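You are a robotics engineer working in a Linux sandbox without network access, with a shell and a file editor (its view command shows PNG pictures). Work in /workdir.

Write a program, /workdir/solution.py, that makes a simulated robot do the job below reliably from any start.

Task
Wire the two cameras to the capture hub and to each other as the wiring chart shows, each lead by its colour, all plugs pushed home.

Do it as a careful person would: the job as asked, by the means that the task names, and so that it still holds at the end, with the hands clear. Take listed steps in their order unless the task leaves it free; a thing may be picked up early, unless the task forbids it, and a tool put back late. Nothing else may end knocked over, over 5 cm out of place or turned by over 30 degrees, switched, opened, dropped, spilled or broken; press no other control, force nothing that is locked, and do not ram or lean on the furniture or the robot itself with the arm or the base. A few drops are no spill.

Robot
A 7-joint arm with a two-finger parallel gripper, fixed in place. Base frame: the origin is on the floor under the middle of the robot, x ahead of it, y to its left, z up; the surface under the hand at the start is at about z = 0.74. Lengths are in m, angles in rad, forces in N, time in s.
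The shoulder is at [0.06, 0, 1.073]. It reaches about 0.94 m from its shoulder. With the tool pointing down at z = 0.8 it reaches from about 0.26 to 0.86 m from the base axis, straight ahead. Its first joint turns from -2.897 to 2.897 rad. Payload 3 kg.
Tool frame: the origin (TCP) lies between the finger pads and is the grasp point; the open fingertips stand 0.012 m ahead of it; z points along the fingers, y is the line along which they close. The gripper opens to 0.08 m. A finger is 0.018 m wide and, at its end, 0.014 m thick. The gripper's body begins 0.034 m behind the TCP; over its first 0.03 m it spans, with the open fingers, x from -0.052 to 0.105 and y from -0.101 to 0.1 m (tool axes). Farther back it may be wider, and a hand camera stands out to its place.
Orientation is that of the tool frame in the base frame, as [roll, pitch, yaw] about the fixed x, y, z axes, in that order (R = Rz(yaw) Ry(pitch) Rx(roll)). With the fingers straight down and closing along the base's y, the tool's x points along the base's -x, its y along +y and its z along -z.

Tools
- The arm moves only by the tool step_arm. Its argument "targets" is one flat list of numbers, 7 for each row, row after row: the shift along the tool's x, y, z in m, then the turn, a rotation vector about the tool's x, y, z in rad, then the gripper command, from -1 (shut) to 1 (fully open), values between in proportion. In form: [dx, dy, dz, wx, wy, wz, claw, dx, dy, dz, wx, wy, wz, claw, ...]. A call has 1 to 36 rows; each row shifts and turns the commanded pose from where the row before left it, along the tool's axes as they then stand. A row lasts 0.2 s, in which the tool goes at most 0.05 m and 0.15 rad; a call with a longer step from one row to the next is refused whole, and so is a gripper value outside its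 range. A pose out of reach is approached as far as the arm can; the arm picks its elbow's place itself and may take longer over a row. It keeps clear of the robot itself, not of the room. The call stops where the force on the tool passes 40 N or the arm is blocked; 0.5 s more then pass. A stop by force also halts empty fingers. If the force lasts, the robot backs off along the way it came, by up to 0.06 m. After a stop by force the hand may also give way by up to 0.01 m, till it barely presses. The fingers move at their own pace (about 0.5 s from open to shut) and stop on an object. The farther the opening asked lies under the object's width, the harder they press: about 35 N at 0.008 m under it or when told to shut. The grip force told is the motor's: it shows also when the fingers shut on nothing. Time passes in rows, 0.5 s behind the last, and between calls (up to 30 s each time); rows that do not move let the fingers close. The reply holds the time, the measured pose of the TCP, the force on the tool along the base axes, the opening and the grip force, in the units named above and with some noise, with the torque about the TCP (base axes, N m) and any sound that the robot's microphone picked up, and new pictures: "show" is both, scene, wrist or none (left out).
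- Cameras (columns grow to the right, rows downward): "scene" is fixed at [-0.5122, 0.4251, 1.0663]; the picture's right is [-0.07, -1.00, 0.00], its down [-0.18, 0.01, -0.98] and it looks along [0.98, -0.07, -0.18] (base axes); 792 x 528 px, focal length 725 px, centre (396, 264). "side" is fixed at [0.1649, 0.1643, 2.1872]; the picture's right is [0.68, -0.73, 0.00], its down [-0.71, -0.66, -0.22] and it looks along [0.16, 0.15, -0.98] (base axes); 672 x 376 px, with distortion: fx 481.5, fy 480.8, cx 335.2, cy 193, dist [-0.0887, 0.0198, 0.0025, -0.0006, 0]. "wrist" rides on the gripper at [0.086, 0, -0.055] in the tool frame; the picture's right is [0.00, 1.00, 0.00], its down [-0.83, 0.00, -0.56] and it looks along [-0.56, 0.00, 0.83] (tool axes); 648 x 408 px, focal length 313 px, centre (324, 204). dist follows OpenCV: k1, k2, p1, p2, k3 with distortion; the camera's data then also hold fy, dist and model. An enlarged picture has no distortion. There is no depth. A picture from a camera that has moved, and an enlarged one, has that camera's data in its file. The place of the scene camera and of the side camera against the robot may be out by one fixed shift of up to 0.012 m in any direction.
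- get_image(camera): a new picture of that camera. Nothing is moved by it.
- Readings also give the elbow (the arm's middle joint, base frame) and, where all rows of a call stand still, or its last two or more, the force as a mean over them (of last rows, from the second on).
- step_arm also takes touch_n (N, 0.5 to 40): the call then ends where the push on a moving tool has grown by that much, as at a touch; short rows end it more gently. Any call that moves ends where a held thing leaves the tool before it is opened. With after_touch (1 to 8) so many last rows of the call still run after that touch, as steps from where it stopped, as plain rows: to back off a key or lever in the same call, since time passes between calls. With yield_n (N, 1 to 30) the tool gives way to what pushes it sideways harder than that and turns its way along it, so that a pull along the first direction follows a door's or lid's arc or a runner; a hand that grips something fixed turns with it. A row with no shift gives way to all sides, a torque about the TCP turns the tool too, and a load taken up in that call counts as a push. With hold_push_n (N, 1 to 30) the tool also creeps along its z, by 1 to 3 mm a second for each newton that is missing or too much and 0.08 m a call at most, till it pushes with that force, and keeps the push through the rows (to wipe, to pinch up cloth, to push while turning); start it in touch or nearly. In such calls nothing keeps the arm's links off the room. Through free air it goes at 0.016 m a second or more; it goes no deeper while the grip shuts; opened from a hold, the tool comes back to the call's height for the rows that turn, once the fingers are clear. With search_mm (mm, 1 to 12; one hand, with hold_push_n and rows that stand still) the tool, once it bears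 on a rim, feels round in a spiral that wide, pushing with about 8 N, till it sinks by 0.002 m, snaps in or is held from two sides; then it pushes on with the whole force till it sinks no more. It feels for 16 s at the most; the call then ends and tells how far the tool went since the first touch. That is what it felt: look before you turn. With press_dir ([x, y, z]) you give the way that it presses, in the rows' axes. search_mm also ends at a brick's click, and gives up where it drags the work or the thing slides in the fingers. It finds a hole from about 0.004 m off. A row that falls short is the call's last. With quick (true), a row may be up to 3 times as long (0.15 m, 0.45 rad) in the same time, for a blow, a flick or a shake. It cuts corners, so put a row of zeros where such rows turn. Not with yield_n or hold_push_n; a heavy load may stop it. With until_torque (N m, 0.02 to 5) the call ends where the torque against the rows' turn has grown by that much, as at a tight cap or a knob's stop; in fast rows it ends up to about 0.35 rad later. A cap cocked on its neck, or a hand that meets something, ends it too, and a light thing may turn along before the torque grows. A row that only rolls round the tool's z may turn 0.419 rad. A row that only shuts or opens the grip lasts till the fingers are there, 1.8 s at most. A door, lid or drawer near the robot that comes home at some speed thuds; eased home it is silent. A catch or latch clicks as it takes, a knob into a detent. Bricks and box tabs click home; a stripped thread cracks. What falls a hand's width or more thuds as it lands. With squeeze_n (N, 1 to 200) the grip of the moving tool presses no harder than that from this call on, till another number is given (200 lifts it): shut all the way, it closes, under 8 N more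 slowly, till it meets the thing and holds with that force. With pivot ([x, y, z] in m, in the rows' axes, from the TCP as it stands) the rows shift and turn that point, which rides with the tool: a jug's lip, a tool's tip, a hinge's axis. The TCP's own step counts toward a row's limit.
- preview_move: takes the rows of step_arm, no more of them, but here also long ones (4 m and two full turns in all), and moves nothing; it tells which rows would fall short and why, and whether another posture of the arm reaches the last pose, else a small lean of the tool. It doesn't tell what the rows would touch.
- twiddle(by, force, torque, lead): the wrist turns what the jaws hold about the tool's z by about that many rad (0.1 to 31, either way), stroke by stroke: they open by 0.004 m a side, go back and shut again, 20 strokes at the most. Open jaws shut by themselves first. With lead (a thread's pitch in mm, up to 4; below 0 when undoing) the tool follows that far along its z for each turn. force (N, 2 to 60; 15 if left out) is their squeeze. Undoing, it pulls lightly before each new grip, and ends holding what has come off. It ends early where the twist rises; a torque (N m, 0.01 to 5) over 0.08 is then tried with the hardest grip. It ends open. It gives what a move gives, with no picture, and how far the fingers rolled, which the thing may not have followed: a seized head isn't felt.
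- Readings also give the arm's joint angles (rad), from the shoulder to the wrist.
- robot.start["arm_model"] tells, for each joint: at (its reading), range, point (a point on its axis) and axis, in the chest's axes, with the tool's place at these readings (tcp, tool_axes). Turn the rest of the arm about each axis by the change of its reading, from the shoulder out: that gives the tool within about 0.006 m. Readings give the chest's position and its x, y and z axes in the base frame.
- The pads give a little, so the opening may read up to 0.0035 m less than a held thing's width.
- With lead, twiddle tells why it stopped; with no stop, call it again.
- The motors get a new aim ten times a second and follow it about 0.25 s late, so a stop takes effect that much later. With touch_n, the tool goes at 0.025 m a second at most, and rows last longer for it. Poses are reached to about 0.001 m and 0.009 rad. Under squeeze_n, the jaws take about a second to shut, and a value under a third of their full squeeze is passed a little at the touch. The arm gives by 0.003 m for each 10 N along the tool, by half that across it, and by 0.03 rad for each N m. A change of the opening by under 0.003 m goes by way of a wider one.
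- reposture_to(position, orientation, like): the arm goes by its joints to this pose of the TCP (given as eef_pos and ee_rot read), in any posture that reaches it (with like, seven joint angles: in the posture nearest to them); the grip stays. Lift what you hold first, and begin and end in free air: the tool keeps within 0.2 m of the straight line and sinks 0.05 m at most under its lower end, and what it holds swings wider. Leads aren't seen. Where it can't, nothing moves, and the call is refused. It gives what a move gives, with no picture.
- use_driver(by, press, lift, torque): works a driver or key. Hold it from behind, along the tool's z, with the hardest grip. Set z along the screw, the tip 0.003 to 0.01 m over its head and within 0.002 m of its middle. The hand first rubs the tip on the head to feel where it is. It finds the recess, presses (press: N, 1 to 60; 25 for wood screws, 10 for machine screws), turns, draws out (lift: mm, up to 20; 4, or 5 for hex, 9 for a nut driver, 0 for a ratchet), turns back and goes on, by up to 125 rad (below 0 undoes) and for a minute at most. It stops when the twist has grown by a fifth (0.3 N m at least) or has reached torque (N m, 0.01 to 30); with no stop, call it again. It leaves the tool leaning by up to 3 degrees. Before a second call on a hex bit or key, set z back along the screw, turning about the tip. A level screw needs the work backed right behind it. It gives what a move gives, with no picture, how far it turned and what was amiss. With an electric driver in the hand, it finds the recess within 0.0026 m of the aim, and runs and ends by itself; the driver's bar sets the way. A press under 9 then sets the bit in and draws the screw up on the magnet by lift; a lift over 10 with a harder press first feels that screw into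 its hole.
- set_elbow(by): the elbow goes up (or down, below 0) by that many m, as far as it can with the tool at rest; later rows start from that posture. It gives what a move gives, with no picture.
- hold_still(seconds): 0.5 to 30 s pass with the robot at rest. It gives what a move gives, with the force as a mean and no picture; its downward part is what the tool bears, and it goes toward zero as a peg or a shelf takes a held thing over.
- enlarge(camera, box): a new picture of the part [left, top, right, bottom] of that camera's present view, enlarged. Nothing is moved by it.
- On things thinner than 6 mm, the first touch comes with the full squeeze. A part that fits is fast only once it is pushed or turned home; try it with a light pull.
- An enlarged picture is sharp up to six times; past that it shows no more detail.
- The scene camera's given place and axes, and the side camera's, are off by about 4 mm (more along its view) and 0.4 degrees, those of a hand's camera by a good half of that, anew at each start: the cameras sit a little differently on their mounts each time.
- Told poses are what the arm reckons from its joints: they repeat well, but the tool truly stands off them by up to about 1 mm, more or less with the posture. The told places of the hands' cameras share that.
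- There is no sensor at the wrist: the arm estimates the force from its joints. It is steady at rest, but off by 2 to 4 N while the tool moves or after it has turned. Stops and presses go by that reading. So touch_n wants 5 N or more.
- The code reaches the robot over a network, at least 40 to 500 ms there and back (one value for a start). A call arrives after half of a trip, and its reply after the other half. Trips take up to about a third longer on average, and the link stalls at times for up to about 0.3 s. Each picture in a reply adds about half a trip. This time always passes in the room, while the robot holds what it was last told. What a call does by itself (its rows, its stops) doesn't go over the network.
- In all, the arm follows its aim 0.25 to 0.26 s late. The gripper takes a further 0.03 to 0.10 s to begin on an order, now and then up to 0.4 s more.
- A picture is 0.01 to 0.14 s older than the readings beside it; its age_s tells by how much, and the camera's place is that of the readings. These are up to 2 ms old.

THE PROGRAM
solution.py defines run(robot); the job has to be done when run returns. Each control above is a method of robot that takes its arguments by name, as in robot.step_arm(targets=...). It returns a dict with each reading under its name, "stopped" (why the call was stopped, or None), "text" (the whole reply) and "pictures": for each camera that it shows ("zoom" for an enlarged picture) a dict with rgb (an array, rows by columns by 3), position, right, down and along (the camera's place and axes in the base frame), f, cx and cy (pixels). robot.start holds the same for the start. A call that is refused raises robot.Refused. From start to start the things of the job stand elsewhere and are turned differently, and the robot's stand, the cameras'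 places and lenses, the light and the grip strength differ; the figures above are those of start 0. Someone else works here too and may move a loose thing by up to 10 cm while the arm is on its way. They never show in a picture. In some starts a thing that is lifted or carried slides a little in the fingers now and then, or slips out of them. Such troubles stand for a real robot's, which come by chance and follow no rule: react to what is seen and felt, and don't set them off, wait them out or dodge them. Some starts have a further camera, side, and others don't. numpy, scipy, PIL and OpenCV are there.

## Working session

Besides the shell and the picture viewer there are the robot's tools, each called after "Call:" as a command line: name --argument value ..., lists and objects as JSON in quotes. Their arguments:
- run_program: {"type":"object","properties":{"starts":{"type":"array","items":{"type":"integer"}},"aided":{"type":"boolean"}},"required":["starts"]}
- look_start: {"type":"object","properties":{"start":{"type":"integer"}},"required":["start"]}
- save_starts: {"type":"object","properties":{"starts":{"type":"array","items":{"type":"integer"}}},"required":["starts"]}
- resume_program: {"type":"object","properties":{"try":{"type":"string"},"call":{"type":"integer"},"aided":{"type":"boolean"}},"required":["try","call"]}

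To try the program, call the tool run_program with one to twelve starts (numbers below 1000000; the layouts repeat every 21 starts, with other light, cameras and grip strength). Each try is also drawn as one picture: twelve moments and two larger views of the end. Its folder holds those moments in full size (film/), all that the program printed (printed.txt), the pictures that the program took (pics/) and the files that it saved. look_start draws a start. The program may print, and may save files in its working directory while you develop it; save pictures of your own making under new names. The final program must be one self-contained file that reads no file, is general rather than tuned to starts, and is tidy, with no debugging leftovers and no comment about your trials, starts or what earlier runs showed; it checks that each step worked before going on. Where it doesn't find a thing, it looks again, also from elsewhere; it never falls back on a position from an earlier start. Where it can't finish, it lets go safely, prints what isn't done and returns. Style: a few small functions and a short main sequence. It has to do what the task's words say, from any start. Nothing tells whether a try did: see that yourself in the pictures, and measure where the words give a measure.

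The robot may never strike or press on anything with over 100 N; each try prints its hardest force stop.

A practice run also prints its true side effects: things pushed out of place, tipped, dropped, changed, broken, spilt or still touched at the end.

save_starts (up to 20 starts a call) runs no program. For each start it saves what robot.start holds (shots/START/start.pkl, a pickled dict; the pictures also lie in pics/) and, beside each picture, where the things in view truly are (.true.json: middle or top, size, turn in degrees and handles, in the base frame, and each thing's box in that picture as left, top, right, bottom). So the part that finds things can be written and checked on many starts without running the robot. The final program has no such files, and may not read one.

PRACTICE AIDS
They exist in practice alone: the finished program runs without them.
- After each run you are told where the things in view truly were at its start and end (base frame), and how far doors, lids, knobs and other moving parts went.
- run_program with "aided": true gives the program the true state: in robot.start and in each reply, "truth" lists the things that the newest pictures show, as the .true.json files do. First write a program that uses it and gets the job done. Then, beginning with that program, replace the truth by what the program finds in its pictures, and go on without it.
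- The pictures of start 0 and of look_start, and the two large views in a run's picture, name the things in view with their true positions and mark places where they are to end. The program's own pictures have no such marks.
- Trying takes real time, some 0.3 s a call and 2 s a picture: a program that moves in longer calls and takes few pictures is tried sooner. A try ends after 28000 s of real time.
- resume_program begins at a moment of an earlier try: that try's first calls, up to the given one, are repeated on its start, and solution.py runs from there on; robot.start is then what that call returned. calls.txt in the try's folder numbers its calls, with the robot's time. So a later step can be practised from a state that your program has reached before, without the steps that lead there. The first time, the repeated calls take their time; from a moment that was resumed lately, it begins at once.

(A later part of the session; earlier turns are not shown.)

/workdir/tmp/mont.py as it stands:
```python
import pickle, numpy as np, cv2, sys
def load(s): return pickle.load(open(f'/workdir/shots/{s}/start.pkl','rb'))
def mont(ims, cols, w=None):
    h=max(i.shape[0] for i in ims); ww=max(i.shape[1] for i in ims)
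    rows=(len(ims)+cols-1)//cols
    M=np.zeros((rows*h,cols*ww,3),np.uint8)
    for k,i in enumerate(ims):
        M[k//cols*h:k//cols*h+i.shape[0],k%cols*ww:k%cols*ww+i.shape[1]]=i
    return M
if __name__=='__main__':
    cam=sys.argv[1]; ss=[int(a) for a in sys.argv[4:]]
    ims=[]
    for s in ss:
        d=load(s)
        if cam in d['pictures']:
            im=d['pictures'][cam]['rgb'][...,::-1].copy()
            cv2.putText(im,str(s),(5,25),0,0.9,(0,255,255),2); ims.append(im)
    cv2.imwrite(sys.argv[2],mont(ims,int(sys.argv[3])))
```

View /workdir/tmp/a.png

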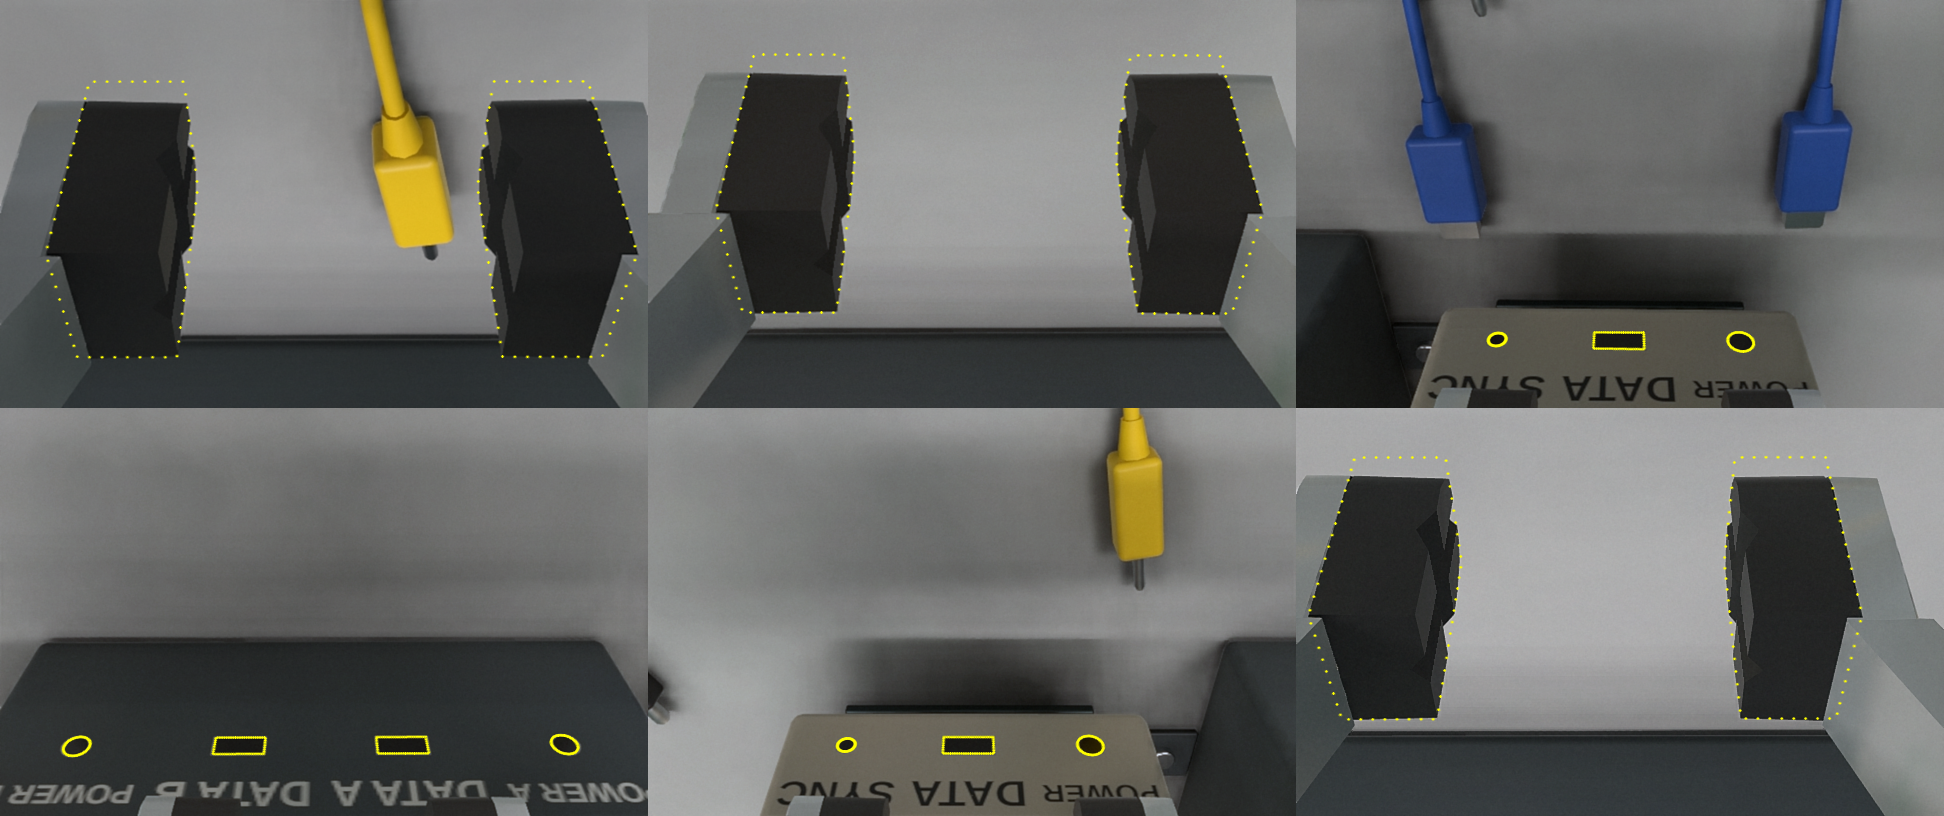

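```bash
cd /workdir && ls -la . src tmp runs | head -150
```

```text
.:
total 44
drwxr-xr-x  8 agent agent 4096 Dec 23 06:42 .
drwxr-xr-x 22 root  root  4096 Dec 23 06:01 ..
drwxr-xr-x  2 agent agent 4096 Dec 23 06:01 pics
drwxr-xr-x 13 agent agent 4096 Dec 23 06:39 runs
drwxr-xr-x 42 agent agent 4096 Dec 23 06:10 shots
-rw-r--r--  1 agent agent 5273 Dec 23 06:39 solution.py
drwxr-xr-x  2 agent agent 4096 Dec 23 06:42 src
drwxr-xr-x  3 agent agent 4096 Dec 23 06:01 start0
drwxr-xr-x  2 agent agent 4096 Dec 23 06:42 tmp

runs:
total 52
drwxr-xr-x 13 agent agent 4096 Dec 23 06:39 .
drwxr-xr-x  8 agent agent 4096 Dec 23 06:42 ..
drwxr-xr-x  4 agent agent 4096 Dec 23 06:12 003_start0
drwxr-xr-x  4 agent agent 4096 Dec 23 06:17 004_start0
drwxr-xr-x  4 agent agent 4096 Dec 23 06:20 005_start0
drwxr-xr-x  4 agent agent 4096 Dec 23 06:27 006_start0
drwxr-xr-x  4 agent agent 4096 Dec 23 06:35 007_start1
drwxr-xr-x  4 agent agent 4096 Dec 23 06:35 007_start2
drwxr-xr-x  4 agent agent 4096 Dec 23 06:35 007_start3
drwxr-xr-x  4 agent agent 4096 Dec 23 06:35 007_start4
drwxr-xr-x  4 agent agent 4096 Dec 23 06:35 007_start5
drwxr-xr-x  4 agent agent 4096 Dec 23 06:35 007_start7
drwxr-xr-x  4 agent agent 4096 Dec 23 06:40 008_start0

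src:
total 24
drwxr-xr-x 2 agent agent 4096 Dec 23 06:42 .
drwxr-xr-x 8 agent agent 4096 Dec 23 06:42 ..
-rw-r--r-- 1 agent agent 4594 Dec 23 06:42 a_base.py
-rw-r--r-- 1 agent agent 6945 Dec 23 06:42 b_view.py

tmp:
total 9400
drwxr-xr-x 2 agent agent    4096 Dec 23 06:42 .
drwxr-xr-x 8 agent agent    4096 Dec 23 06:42 ..
-rw-r--r-- 1 agent agent 1721663 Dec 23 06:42 a.png
-rw-r--r-- 1 agent agent 1875960 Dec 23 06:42 b.png
-rw-r--r-- 1 agent agent 5976217 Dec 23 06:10 c.png
-rw-r--r-- 1 agent agent    2773 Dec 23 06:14 explib.py
-rw-r--r-- 1 agent agent     571 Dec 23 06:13 geo.py
-rw-r--r-- 1 agent agent    2500 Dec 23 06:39 main.py
-rw-r--r-- 1 agent agent     757 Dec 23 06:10 mont.py
-rw-r--r-- 1 agent agent     969 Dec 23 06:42 off.py
-rw-r--r-- 1 agent agent    2277 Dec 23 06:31 rig0.py
-rw-r--r-- 1 agent agent    1750 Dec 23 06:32 rigs.pkl
-rw-r--r-- 1 agent agent     530 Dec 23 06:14 showlog.py
-rw-r--r-- 1 agent agent    1261 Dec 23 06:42 t1.py
```

```bash
cd /workdir && cat src/a_base.py src/b_view.py
```

```text
"""Wires the two cameras and the capture hub as the wiring chart shows.

A pose is [x, y, z, yaw, pitch, roll] in the rig's frame: the origin lies on the bench
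under the middle of the hub's face, x points into the devices, y left, z up.
A plug's own frame sits in the middle of its body, x toward the tip. The hand's own frame
sits at the TCP, x away from the wrist camera, z from the fingertips toward the wrist.
"""
from collections import namedtuple
from itertools import product

import cv2
import numpy as np
from scipy import ndimage
from scipy.optimize import least_squares
from scipy.spatial.transform import Rotation

MM, DEG = 0.001, np.pi / 180
BENCH_Z = 0.74
COLOURS = ("red", "green", "blue", "yellow", "black")

# The devices, their sockets from left to right, and the plugs that fit them.
Kind = namedtuple("Kind", "name width tip hole")
POWER = Kind("power", 13 * MM, 9 * MM, (3.5 * MM, 3.5 * MM))
DATA = Kind("data", 18 * MM, 9 * MM, (6.8 * MM, 3.0 * MM))
SYNC = Kind("sync", 13 * MM, 14 * MM, (2.4 * MM, 2.4 * MM))
SOCKET_KINDS = (POWER, DATA, SYNC, POWER, DATA, DATA, POWER, POWER, DATA, SYNC)
SOCKET_Y = np.array([213, 180, 147, 66, 22, -22, -66, -147, -180, -213]) * MM
SOCKET_Z, DEVICE_TOP = 50 * MM, 74 * MM
DEVICE_SOCKETS = ((0, 1, 2), (3, 4, 5, 6), (7, 8, 9))
DEVICES = np.array([[[0, 130, 0], [120, 230, 74]], [[0, -94, 0], [107, 94, 74]],
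                    [[0, -230, 0], [120, -130, 74]]]) * MM
BODY_LENGTH, BODY_HEIGHT, RELIEF_LENGTH = 30 * MM, 12 * MM, 10 * MM

# The hand, in its own frame.
CAMERA_AT = np.array([-86, 0, 55]) * MM
TOOL_AXES = np.diag([-1.0, 1.0, -1.0])


class Trouble(Exception):
    """A step did not work out."""


# ---------------------------------------------------------------- geometry

def pose(x=0.0, y=0.0, z=0.0, yaw=0.0, pitch=0.0, roll=0.0):
    return np.array([x, y, z, yaw, pitch, roll], float)


def axes(p):
    (cy, cp, cr), (sy, sp, sr) = np.cos(p[3:]), np.sin(p[3:])
    return np.array([[cy * cp, cy * sp * sr - sy * cr, cy * sp * cr + sy * sr],
                     [sy * cp, sy * sp * sr + cy * cr, sy * sp * cr - cy * sr],
                     [-sp, cp * sr, cp * cr]])


def as_pose(position, R):
    return pose(*position, np.arctan2(R[1, 0], R[0, 0]), -np.arcsin(np.clip(R[2, 0], -1, 1)),
                np.arctan2(R[2, 1], R[2, 2]))


def place(p, points):
    """Points given in the frame p, in the frame that p is given in."""
    return np.asarray(points) @ axes(p).T + p[:3]


def local(p, points):
    return (np.asarray(points) - p[:3]) @ axes(p)


def compose(a, b):
    return as_pose(place(a, b[:3]), axes(a) @ axes(b))


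def invert(p):
    return as_pose(local(p, np.zeros(3)), axes(p).T)


def wrap(angle, middle=0.0):
    return (angle - middle + np.pi) % (2 * np.pi) - np.pi + middle


def block(low, high, step=np.inf):
    """Points filling a box at most step apart; its corners alone without a step."""
    lines = [np.linspace(a, b, max(2, int(np.ceil(abs(b - a) / step)) + 1)) for a, b in zip(low, high)]
    return np.stack(np.meshgrid(*lines, indexing="ij"), -1).reshape(-1, 3)


def ring(x, radius, count=20):
    a = np.linspace(0, 2 * np.pi, count, endpoint=False)
    return np.stack([np.full(count, x), radius * np.cos(a), radius * np.sin(a)], 1)


def both_sides(points):
    return [points, points * [1, -1, 1]]


def plug_shape(kind):
    """The convex parts of a plug: its rounded body and its strain relief."""
    radius = 1.8 * MM
    half = np.array([BODY_LENGTH, kind.width, BODY_HEIGHT]) / 2
    ball = block([-1] * 3, [1] * 3, 0.5)
    ball = ball[np.abs(ball).max(1) == 1]
    ball *= radius / np.linalg.norm(ball, axis=1, keepdims=True)
    body = np.vstack([c + ball[(ball * c >= 0).all(1)] for c in block(radius - half, half - radius)])
    return [body, np.vstack([ring(-half[0], 4 * MM), ring(-half[0] - RELIEF_LENGTH, 2.7 * MM)])]


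def hole_shape(index):
    kind = SOCKET_KINDS[index]
    w, h = kind.hole
    outline = block([0, -w, -h], [0, w, h])[:4] if kind is DATA else ring(0, w)
    return outline + [0, SOCKET_Y[index], SOCKET_Z]


def pad_shape(opening):
    return both_sides(block([-8.75 * MM, 0, -11.5 * MM], [8.75 * MM, 9.3 * MM, 6 * MM]) + [0, opening / 2, 0])


def finger_shape(opening, step=np.inf):
    tip = block([-9 * MM, 0, -12 * MM], [9 * MM, 14 * MM, 7 * MM], step)
    root = block([-10 * MM, 8 * MM, 7 * MM], [10 * MM, 15 * MM, 35 * MM], step)
    root[:, 1] += np.minimum(root[:, 2] - 7 * MM, 18 * MM) * np.where(root[:, 1] > 11 * MM, 0.7, 0.25)
    return [part for half in (tip, root) for part in both_sides(half + [0, opening / 2, 0])]


# ---------------------------------------------------------------- pictures

class View:
    """A picture of the wrist camera, placed in the rig's frame."""

    def __init__(self, picture, frame, hand, opening, mount_error=(0, 0, 0), white=(1, 1, 1)):
        self.rgb = picture["rgb"].astype(np.float32) / np.float32(white)
        self.eye = local(frame, picture["position"]) + axes(hand) @ mount_error
        self.axes = axes(frame).T @ np.array([picture[k] for k in ("right", "down", "along")]).T
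        self.f, self.centre = picture["f"], np.array([picture["cx"], picture["cy"]]) - 0.5
        self.hand, self.opening = hand, opening
        self.grey = self.rgb.mean(2)
        self.tints = {}

    def project(self, points):
        """Pixels and depths of points."""
        p = (np.asarray(points) - self.eye) @ self.axes
        depth = np.maximum(p[..., 2], 1e-3)
        return self.centre + self.f * p[..., :2] / depth[..., None], depth

    def rays(self, pixels):
        flat = (np.asarray(pixels) - self.centre) / self.f
        return flat @ self.axes[:, :2].T + self.axes[:, 2]

    def sample(self, image, pixels):
        """The image's values at these pixels; NaN outside of it."""
        return ndimage.map_coordinates(image, np.moveaxis(pixels[..., ::-1], -1, 0), order=1, cval=np.nan)

    def covered_by(self, parts, margin):
        mask = np.zeros(self.grey.shape, np.uint8)
        for part in parts:
            pixels, depth = self.project(part)
            if depth.min() > 5 * MM:
                cv2.fillConvexPoly(mask, cv2.convexHull(np.round(pixels).astype(np.int32)), 1)
        return cv2.dilate(mask, np.ones((2 * margin + 1,) * 2, np.uint8)) > 0

    def contrast(self, colour):
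        """An image that is high on things of this colour and drops at their edges."""
        r, g, b = np.moveaxis(self.rgb, 2, 0)
        if colour == "black":
            return -0.6 * self.rgb.max(2)
        return {"red": r - np.maximum(g, b), "green": g - np.maximum(r, b),
                "blue": b - np.maximum(r, g), "yellow": np.minimum(r, g) - b}[colour]

    def tint(self, colour):
        """Per pixel, from 0 to 1, how surely a lead of this colour shows; NaN where it could not be told."""
        if not self.tints:
            value = self.rgb.max(2)
            shares = np.array([self.contrast(c) for c in COLOURS[:4]]) / (value + 12)
            for c, share in zip(COLOURS, shares):
                self.tints[c] = np.clip((share - 0.13) / 0.2, 0, 1) * (share == shares.max(0))
            size = int(34 * MM * self.f / self.eye[2]) | 1
            ground = cv2.morphologyEx(cv2.blur(value, (3, 3)), cv2.MORPH_CLOSE, np.ones((size, size), np.uint8))
            black = np.clip((0.72 - value / (ground + 1)) / 0.3, 0, 1) * np.clip((0.3 - shares.max(0)) / 0.1, 0, 1)
            black[(ground < 0.45 * np.percentile(value, 80)) | self.covered_by([block(*d) for d in DEVICES], 3)] = np.nan
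            self.tints["black"] = black
            fingers = self.covered_by([place(self.hand, p) for p in finger_shape(self.opening)], int(self.f / 70))
            for image in self.tints.values():
                image[fingers] = np.nan
        return self.tints[colour]


def silhouette(view, parts, at):
    """Points on the outline of convex parts as the view sees them, and the outline's normals."""
    hulls = []
    for part in parts:
        pixels = view.project(place(at, part))[0]
        order = cv2.convexHull(pixels.astype(np.float32), returnPoints=False)[:, 0]
        sides = np.roll(pixels[order], -1, 0) - pixels[order]
        normals = sides[:, ::-1] * [1, -1] / (np.linalg.norm(sides, axis=1, keepdims=True) + 1e-9)
        hulls.append((part[order], pixels[order], normals, np.linalg.norm(sides, axis=1)))
    found = []
    for corners, _, normals, lengths in hulls:
        ends = np.cumsum(lengths)
        along = (np.arange(60) + 0.5) / 60 * ends[-1]
        k = np.searchsorted(ends, along)
        share = ((ends[k] - along) / lengths[k])[:, None]
        points = share * corners[k] + (1 - share) * np.roll(corners, -1, 0)[k]
        pixels = view.project(place(at, points))[0]
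        inside = [(((pixels[:, None] - c) * n).sum(2) < -0.3).all(1) for _, c, n, _ in hulls]
        keep = ~np.any(inside, 0)
        found.append((points[keep], normals[k][keep]))
    return [np.vstack(column) for column in zip(*found)]


def find_edges(view, image, points, normals, reach):
    """For each point, the pixel within reach along its normal where the image drops most, and by how much."""
    pixels, depth = view.project(points)
    scale = view.f / depth.mean()
    span = max(reach * scale, 2.0)
    steps = np.arange(-span - 1, span + 1.01, 0.5)
    profile = view.sample(image, pixels[:, None] + steps[:, None] * normals[:, None])
    drop = np.nan_to_num(profile[:, :-4] - profile[:, 4:])
    best = np.argmax(drop * (1 - 0.5 * (steps[2:-2] / span) ** 2), 1)
    near = np.abs(np.arange(drop.shape[1]) - best[:, None]) <= 2
    weights = np.maximum(drop, 1e-6) ** 2 * near
    offset = (weights * steps[2:-2]).sum(1) / weights.sum(1)
    shown = np.isfinite(profile[:, len(steps) // 2])
    return pixels + offset[:, None] * normals, np.where(shown, drop[np.arange(len(best)), best], np.nan), scale


def fit(parts, views, colour, guess, slack, reach, start=None):
    """Fits the outline of convex parts to edges in the views.

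    slack tells how far the pose is expected to lie from guess, in guess's own axes.
    Returns the pose and the share of the outline that lies on an edge.
    """
    images = [cv2.GaussianBlur(v.contrast(colour) / (np.median(v.grey) + 20), (0, 0), 1.0) for v in views]
    change = pose() if start is None else start

    def misses(change):
        at = compose(guess, change)
        return np.concatenate([((v.project(place(at, p))[0] - e) * n).sum(1) / s for v, p, n, e, _, s in matches])

    for distance in np.geomspace(reach, 0.6 * MM, 5):
        matches, at = [], compose(guess, change)
        for view, image in zip(views, images):
            points, normals = silhouette(view, parts, at)
            matches.append((view, points, normals, *find_edges(view, image, place(at, points), normals, distance)))
        strength = np.concatenate([m[4] for m in matches])
        weight = np.clip(np.nan_to_num(strength) / 0.04, 0, 1)
        for _ in range(3):
            error = misses(change)
            slope = np.stack([(misses(change + 1e-5 * e) - error) / 1e-5 for e in np.eye(6)], 1)
            trust = weight / (1 + (3 * error / distance) ** 2) / (1.2 * MM) ** 2
            change = change - np.linalg.solve(slope.T * trust @ slope + np.diag(slack ** -2.0),
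                                              slope.T * trust @ error + change / slack ** 2)
    on_edge = (weight > 0.5) & (np.abs(misses(change)) < 0.35 * MM)
    return compose(guess, change), on_edge.sum() / max(np.isfinite(strength).sum(), 0.5 * len(strength))
```

```bash
cd /workdir && cat tmp/off.py tmp/t1.py tmp/rig0.py tmp/explib.py tmp/main.py
```

```text
import sys,glob,pickle; sys.path.insert(0,'/workdir/tmp')
from mont import mont
src=''.join(open(f).read() for f in sorted(glob.glob('/workdir/src/[a-z]_*.py')))
exec(compile(src,'sol','exec'))
np.set_printoptions(suppress=True,precision=2,linewidth=200)
def fmt(p): return '['+' '.join('%.1f'%v for v in np.r_[p[:3]/MM,p[3:]/DEG])+']'
def overlay(v,parts,at,im=None,col=(0,255,255)):
    im=np.clip(v.rgb[...,::-1],0,255).astype(np.uint8).copy() if im is None else im
    pts,_=silhouette(v,parts,at)
    for u in v.project(place(at,pts))[0]: cv2.circle(im,tuple(np.round(u*8).astype(int)),6,col,-1,cv2.LINE_AA,3)
    return im
def labels(v):
    im=np.repeat(v.grey[...,None]*0.5,3,2)
    for c,col in zip(COLOURS,[(0,0,255),(0,255,0),(255,80,0),(0,255,255),(255,0,255)]):
        t=v.tint(c); a=np.nan_to_num(t)[...,None]; im=im*(1-a)+a*np.array(col)
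        if c=='black': im[np.isnan(t)]=im[np.isnan(t)]*0.7+[40,30,0]
    return np.clip(im,0,255).astype(np.uint8)
exec(open('/workdir/tmp/off.py').read())
ims=[];lab=[]
for s in (1,2,3,4,5,7):
    D=pickle.load(open(f'runs/007_start{s}/data.pkl','rb'))
    _,o,h=D['rig']; frame=pose(o[0],o[1],0.74,h)
    def V(k,err=(0,0,0),white=(1,1,1)):
        p,R=D[k]['pose']; hand=compose(invert(frame),as_pose(p,R@TOOL_AXES))
        return View(D[k],frame,hand,D[k]['width'],err,white)
    w=np.median(D['over1']['rgb'][:150].reshape(-1,3),0); w=w/w.mean()
    v=V('pads',white=w)
    at,q=fit(pad_shape(v.opening),[v],'black',v.hand,pose(5*MM,5*MM,5*MM,1e-4,1e-4,1e-4),5*MM)
    err=-local(v.hand,at[:3]); print(s,'white',w,'mount',err/MM,q)
    ims.append(overlay(v,pad_shape(v.opening),at))
    for k,ids in zip(('port2','port1','port0'),DEVICE_SOCKETS):
        v=V(k,err,w); parts=[hole_shape(i) for i in ids]; mid=np.array([0,SOCKET_Y[list(ids)].mean(),SOCKET_Z]); parts=[p-mid for p in parts]
        at,q=fit(parts,[v],'black',pose(*mid),pose(8*MM,8*MM,4*MM,2*DEG,1e-4,1e-4),5*MM)
        print('   ',k,fmt(at),'%.2f'%q, place(frame,at[:3])*1000)
        if s in (2,): ims.append(overlay(v,parts,at))
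    if s in (2,7,4): lab+=[labels(V(k,err,w))[::-1,::-1] for k in ('over0','over2','port0')]
cv2.imwrite('tmp/a.png',mont(ims[:6],3)); cv2.imwrite('tmp/b.png',mont(lab,3))
import sys; sys.path.insert(0,'/workdir/tmp')
from mont import *
from geo import *
import json,glob
def fl(h): return np.array([np.cos(h), np.sin(h), 0]), np.array([-np.sin(h), np.cos(h), 0])
def ortho(c,img,o,h,z,fr,lr,s):
    f,l=fl(h)
    F,Lq=np.meshgrid(np.arange(fr[0],fr[1],s),np.arange(lr[0],lr[1],s),indexing='ij')
    P=o+F[...,None]*f+Lq[...,None]*l; P[...,2]=z
    uv=proj(c,P).astype(np.float32)
    return cv2.remap(img,uv[...,0],uv[...,1],cv2.INTER_LINEAR,borderMode=cv2.BORDER_REPLICATE)
def template(s):
    F,L=np.meshgrid(np.arange(0,0.12,s)+s/2,np.arange(-0.23,0.23,s)+s/2,indexing='ij'); A=np.abs(L)
    cam=A>0.13; hub=(A<0.093)&(F<0.106)
    T=np.where(cam,1.0,0.2); T[cam&(np.abs(A-0.18)<0.014)&(np.abs(F-0.05)<0.03)]=0.3
    T[hub&(A<0.063)&(np.abs(F-0.035)<0.007)]=0.7
    return T.astype(np.float32),(cam|hub).astype(np.float32)
def find(c):
    g=np.log(c['rgb'].astype(np.float32).mean(2)+10)
    best=(-1,np.array([0.48,0.48,0]),np.radians(45))
    for s,rng,hs in ((0.004,0.3,np.radians(np.arange(-30,31,3))),(0.002,0.02,np.radians(np.arange(-3,3.1,0.5)))):
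        T,M=template(s); _,o,h0=best; best=(-1,)
        for h in h0+hs:
            im=ortho(c,g,o,h,0.812,(-rng+s/2,0.12+rng),(-0.23-rng+s/2,0.23+rng),s)
            R=np.nan_to_num(cv2.matchTemplate(im,T,cv2.TM_CCOEFF_NORMED,mask=M),posinf=0,neginf=0); R[R>1]=0
            i,j=np.unravel_index(R.argmax(),R.shape); f,l=fl(h)
            if R[i,j]>best[0]: best=(R[i,j],o+f*(i*s-rng)+l*(j*s-rng),h)
    return best
if __name__=='__main__':
  out={}
  for s in range(21):
    d=load(s); res=[]
    for ss in (s,s+21):
        if ss>=40: continue
        for k in ('scene','side','wrist'):
            r=find(load(ss)['pictures'][k]); res.append(r+(k,))
    res.sort(key=lambda r:-r[0]); sc,o,h,k=res[0]; f,l=fl(h); out[s]=(o,h)
    th={}
    for fn in glob.glob(f'/workdir/shots/{s}/pics/*.true.json'):
        for t in json.load(open(fn))['things']:
            if 'plug' in t['name']: th[(t['name'][:3],tuple(t['centre']))]=t
    print(s,k,'%.2f'%sc,np.round(o[:2],3),'%.1f'%np.degrees(h),' '.join('%s(%d,%d,%d)'%(k[0],(np.array(k[1])-o)@f*1000,(np.array(k[1])-o)@l*1000,t['yaw']+90-np.degrees(h)) for k,t in sorted(th.items())))
  pickle.dump(out,open('/workdir/tmp/rigs.pkl','wb'))
import numpy as np, pickle
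from scipy.spatial.transform import Rotation as Rot
Z=np.array([0,0,1.])
def pose(r):
    return np.array(r['eef_pos']), Rot.from_euler('xyz', r['ee_rot']).as_matrix()

def frame(heading, tilt=0.0):
    R = np.diag([-1.0, 1.0, -1.0])
    return Rot.from_euler('z', heading).as_matrix() @ Rot.from_euler('y', -tilt).as_matrix() @ R
def fl(h): return np.array([np.cos(h), np.sin(h), 0]), np.array([-np.sin(h), np.cos(h), 0])
def proj(c,P):
    d=np.asarray(P)-c['position']
    z=d@c['along']
    return np.stack([c['cx']+c['f']*(d@c['right'])/z,c['cy']+c['f']*(d@c['down'])/z],-1)
class Arm:
    def __init__(s, robot):
        s.robot = robot; s.r = robot.start; s.grip = 1.0; s.log=[]
    def go(s, p, R, step=0.04, still=0, **kw):
        p0, R0 = pose(s.r)
        w = Rot.from_matrix(R0.T @ R).as_rotvec()
        n = int(max(1, np.ceil(np.linalg.norm(p - p0) / step), np.ceil(np.linalg.norm(w) / 0.13)))
        rows = []
        for k in range(n):
            Rk = R0 @ Rot.from_rotvec(w * k / n).as_matrix()
            rows += list(Rk.T @ (p - p0) / n) + list(w / n) + [s.grip]
        rows += [0,0,0,0,0,0,s.grip]*still
        s.r = s.robot.step_arm(targets=[float(v) for v in rows], **kw)
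        p1,R1=pose(s.r)
        print('go', np.round(p,4), 'err', np.round((p1-p)*1000,2), np.round(Rot.from_matrix(R1@R.T).as_rotvec(),4), s.r['stopped'], s.r['wrist_force'], s.r['width'], s.extra())
        return s.r
    def extra(s):
        return [l for l in s.r['text'].split('\n') if l.split(':')[0] not in ('t','eef_pos','ee_rot','wrist_force','torque','width','grasp_force','joint angles','elbow','chest position','chest axes') and not l.startswith('joints allow')]
    def claw(s, w, n=3, **kw):
        s.grip = w/0.04-1
        s.r = s.robot.step_arm(targets=[0,0,0,0,0,0,s.grip]*n, **kw)
        print('claw', w, s.r['width'], s.r['grasp_force'], s.r['wrist_force'], s.r['eef_pos'], s.extra())
    def pic(s, cam='wrist', box=None, only=None):
        r = s.robot.enlarge(camera=cam, box=[int(b) for b in box]) if box is not None else s.robot.get_image(camera=cam)
        p = list(r['pictures'].values())[0]
        if only and 'truth' in r:
            T=r['truth']; T=T['things'] if isinstance(T,dict) else T
            for t in T:
                if t['name']==only: print('   ',{k:v for k,v in t.items() if k not in('box','size')})
        s.log.append((pose(s.r), p))
        return p
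    def zoom(s, cam, P, half, only=None):
        c = s.robot.start['pictures'][cam] if cam!='wrist' else None
        u,v=proj(c,P); H,W=c['rgb'].shape[:2]; hv=half*H/W
        u=np.clip(u,half,W-half); v=np.clip(v,hv,H-hv)
        return s.pic(cam,[u-half,v-hv,u+half,v+hv],only)
    def save(s): pickle.dump(s.log, open('log.pkl','wb'))
def run(robot):
    import io, contextlib
    a = Arm(robot)
    name,c,yaw,tip,port=('yellow plug',[0.486,0.37,0.746],-49,.014,[.6238+.0027+.001,.296+.0027-.001,.7886])
    t=np.radians(12)
    h=np.radians(yaw+90); f,l=fl(h); c=np.array(c)-f*(tip-0.01)/2
    g=c-0.004*f+0.0085*Z
    with contextlib.redirect_stdout(io.StringIO()):
        a.claw(0.03,2)
        a.go(g+0.12*Z, frame(h,t))
        a.go(g, frame(h,t), step=0.02, still=1)
        a.claw(0.0,4)
        a.go(g+0.06*Z, frame(h,t), step=0.02)
        h=np.radians(45); f,l=fl(h); port=np.array(port); R=frame(h,t)
        q=port+0.0085*Z-(0.019+tip)*f
        a.go(q-0.03*f+0.01*Z, R, step=0.03); 
    def rep(tag):
        p,Rm=pose(a.r); p=p-q; F=np.array(a.r['wrist_force'])
        print(tag,a.r['t'],np.round([p@f*1e3,p@l*1e3,p[2]*1e3],1),np.round(np.degrees(Rot.from_matrix(R.T@Rm).as_rotvec()),2),np.round([F@f,F@l,F[2]],1),[e[:150] for e in a.extra() if 'mean' not in e and 'force on the tool changed' not in e])
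    def go(p,**k):
        with contextlib.redirect_stdout(io.StringIO()): a.go(p,R,**k)
    def rel(d,n=1,**k):
        a.r=robot.step_arm(targets=[float(v) for v in list(R.T@d/n)+[0,0,0,a.grip]]*n,**k)
    for gap in (12,6,2): go(q-gap*f/1000,step=0.01); rep('gap%d'%gap)
    rel(0*f); rep('zero'); rel(0*f); rep('zero')
    for k in range(3): rel(0.0005*l); rep('l+.5')
    for k in range(3): rel(-0.0005*l); rep('l-.5')
    a.pic(box=[216,272,432,408],only=name)
    rel(0.022*f,8,touch_n=30); rep('push30'); a.pic(box=[216,272,432,408],only=name)
    rel(-0.025*f,8,touch_n=5); rep('pull5')
    go(q-0.006*f,step=0.004); rep('out')
    go(q-0.001*f+0.003*l-0.001*Z,step=0.004); rep('off')
    a.r=robot.step_arm(targets=[0,0,0,0,0,0,-1]*2,hold_push_n=25,search_mm=5,press_dir=[float(v) for v in R.T@f]); rep('search'); a.pic(box=[216,272,432,408],only=name)
    with contextlib.redirect_stdout(io.StringIO()):
        a.claw(0.018); a.go(pose(a.r)[0]+0.06*Z,R)
    a.pic(only=name)
    # cable drag: black
    c=np.array([0.707,0.166,0.746]); h=np.radians(82); f,l=fl(h); R=frame(h)
    g=c-0.05*f+0.007*Z
    with contextlib.redirect_stdout(io.StringIO()):
        a.claw(0.02); a.go(g+0.1*Z,R); a.go(g,R,step=0.02)
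    a.claw(0,3)
    go(g+0.03*Z); a.zoom('scene',g,100,only='black plug')
    R=frame(h-0.8); go(g+0.03*Z+np.array([-0.04,-0.03,0]),step=0.02); go(g+np.array([-0.04,-0.03,0]),step=0.02); a.claw(0.02);go(g+0.1*Z+np.array([-0.04,-0.03,0])); a.zoom('scene',g,100,only='black plug')
    a.save()
```

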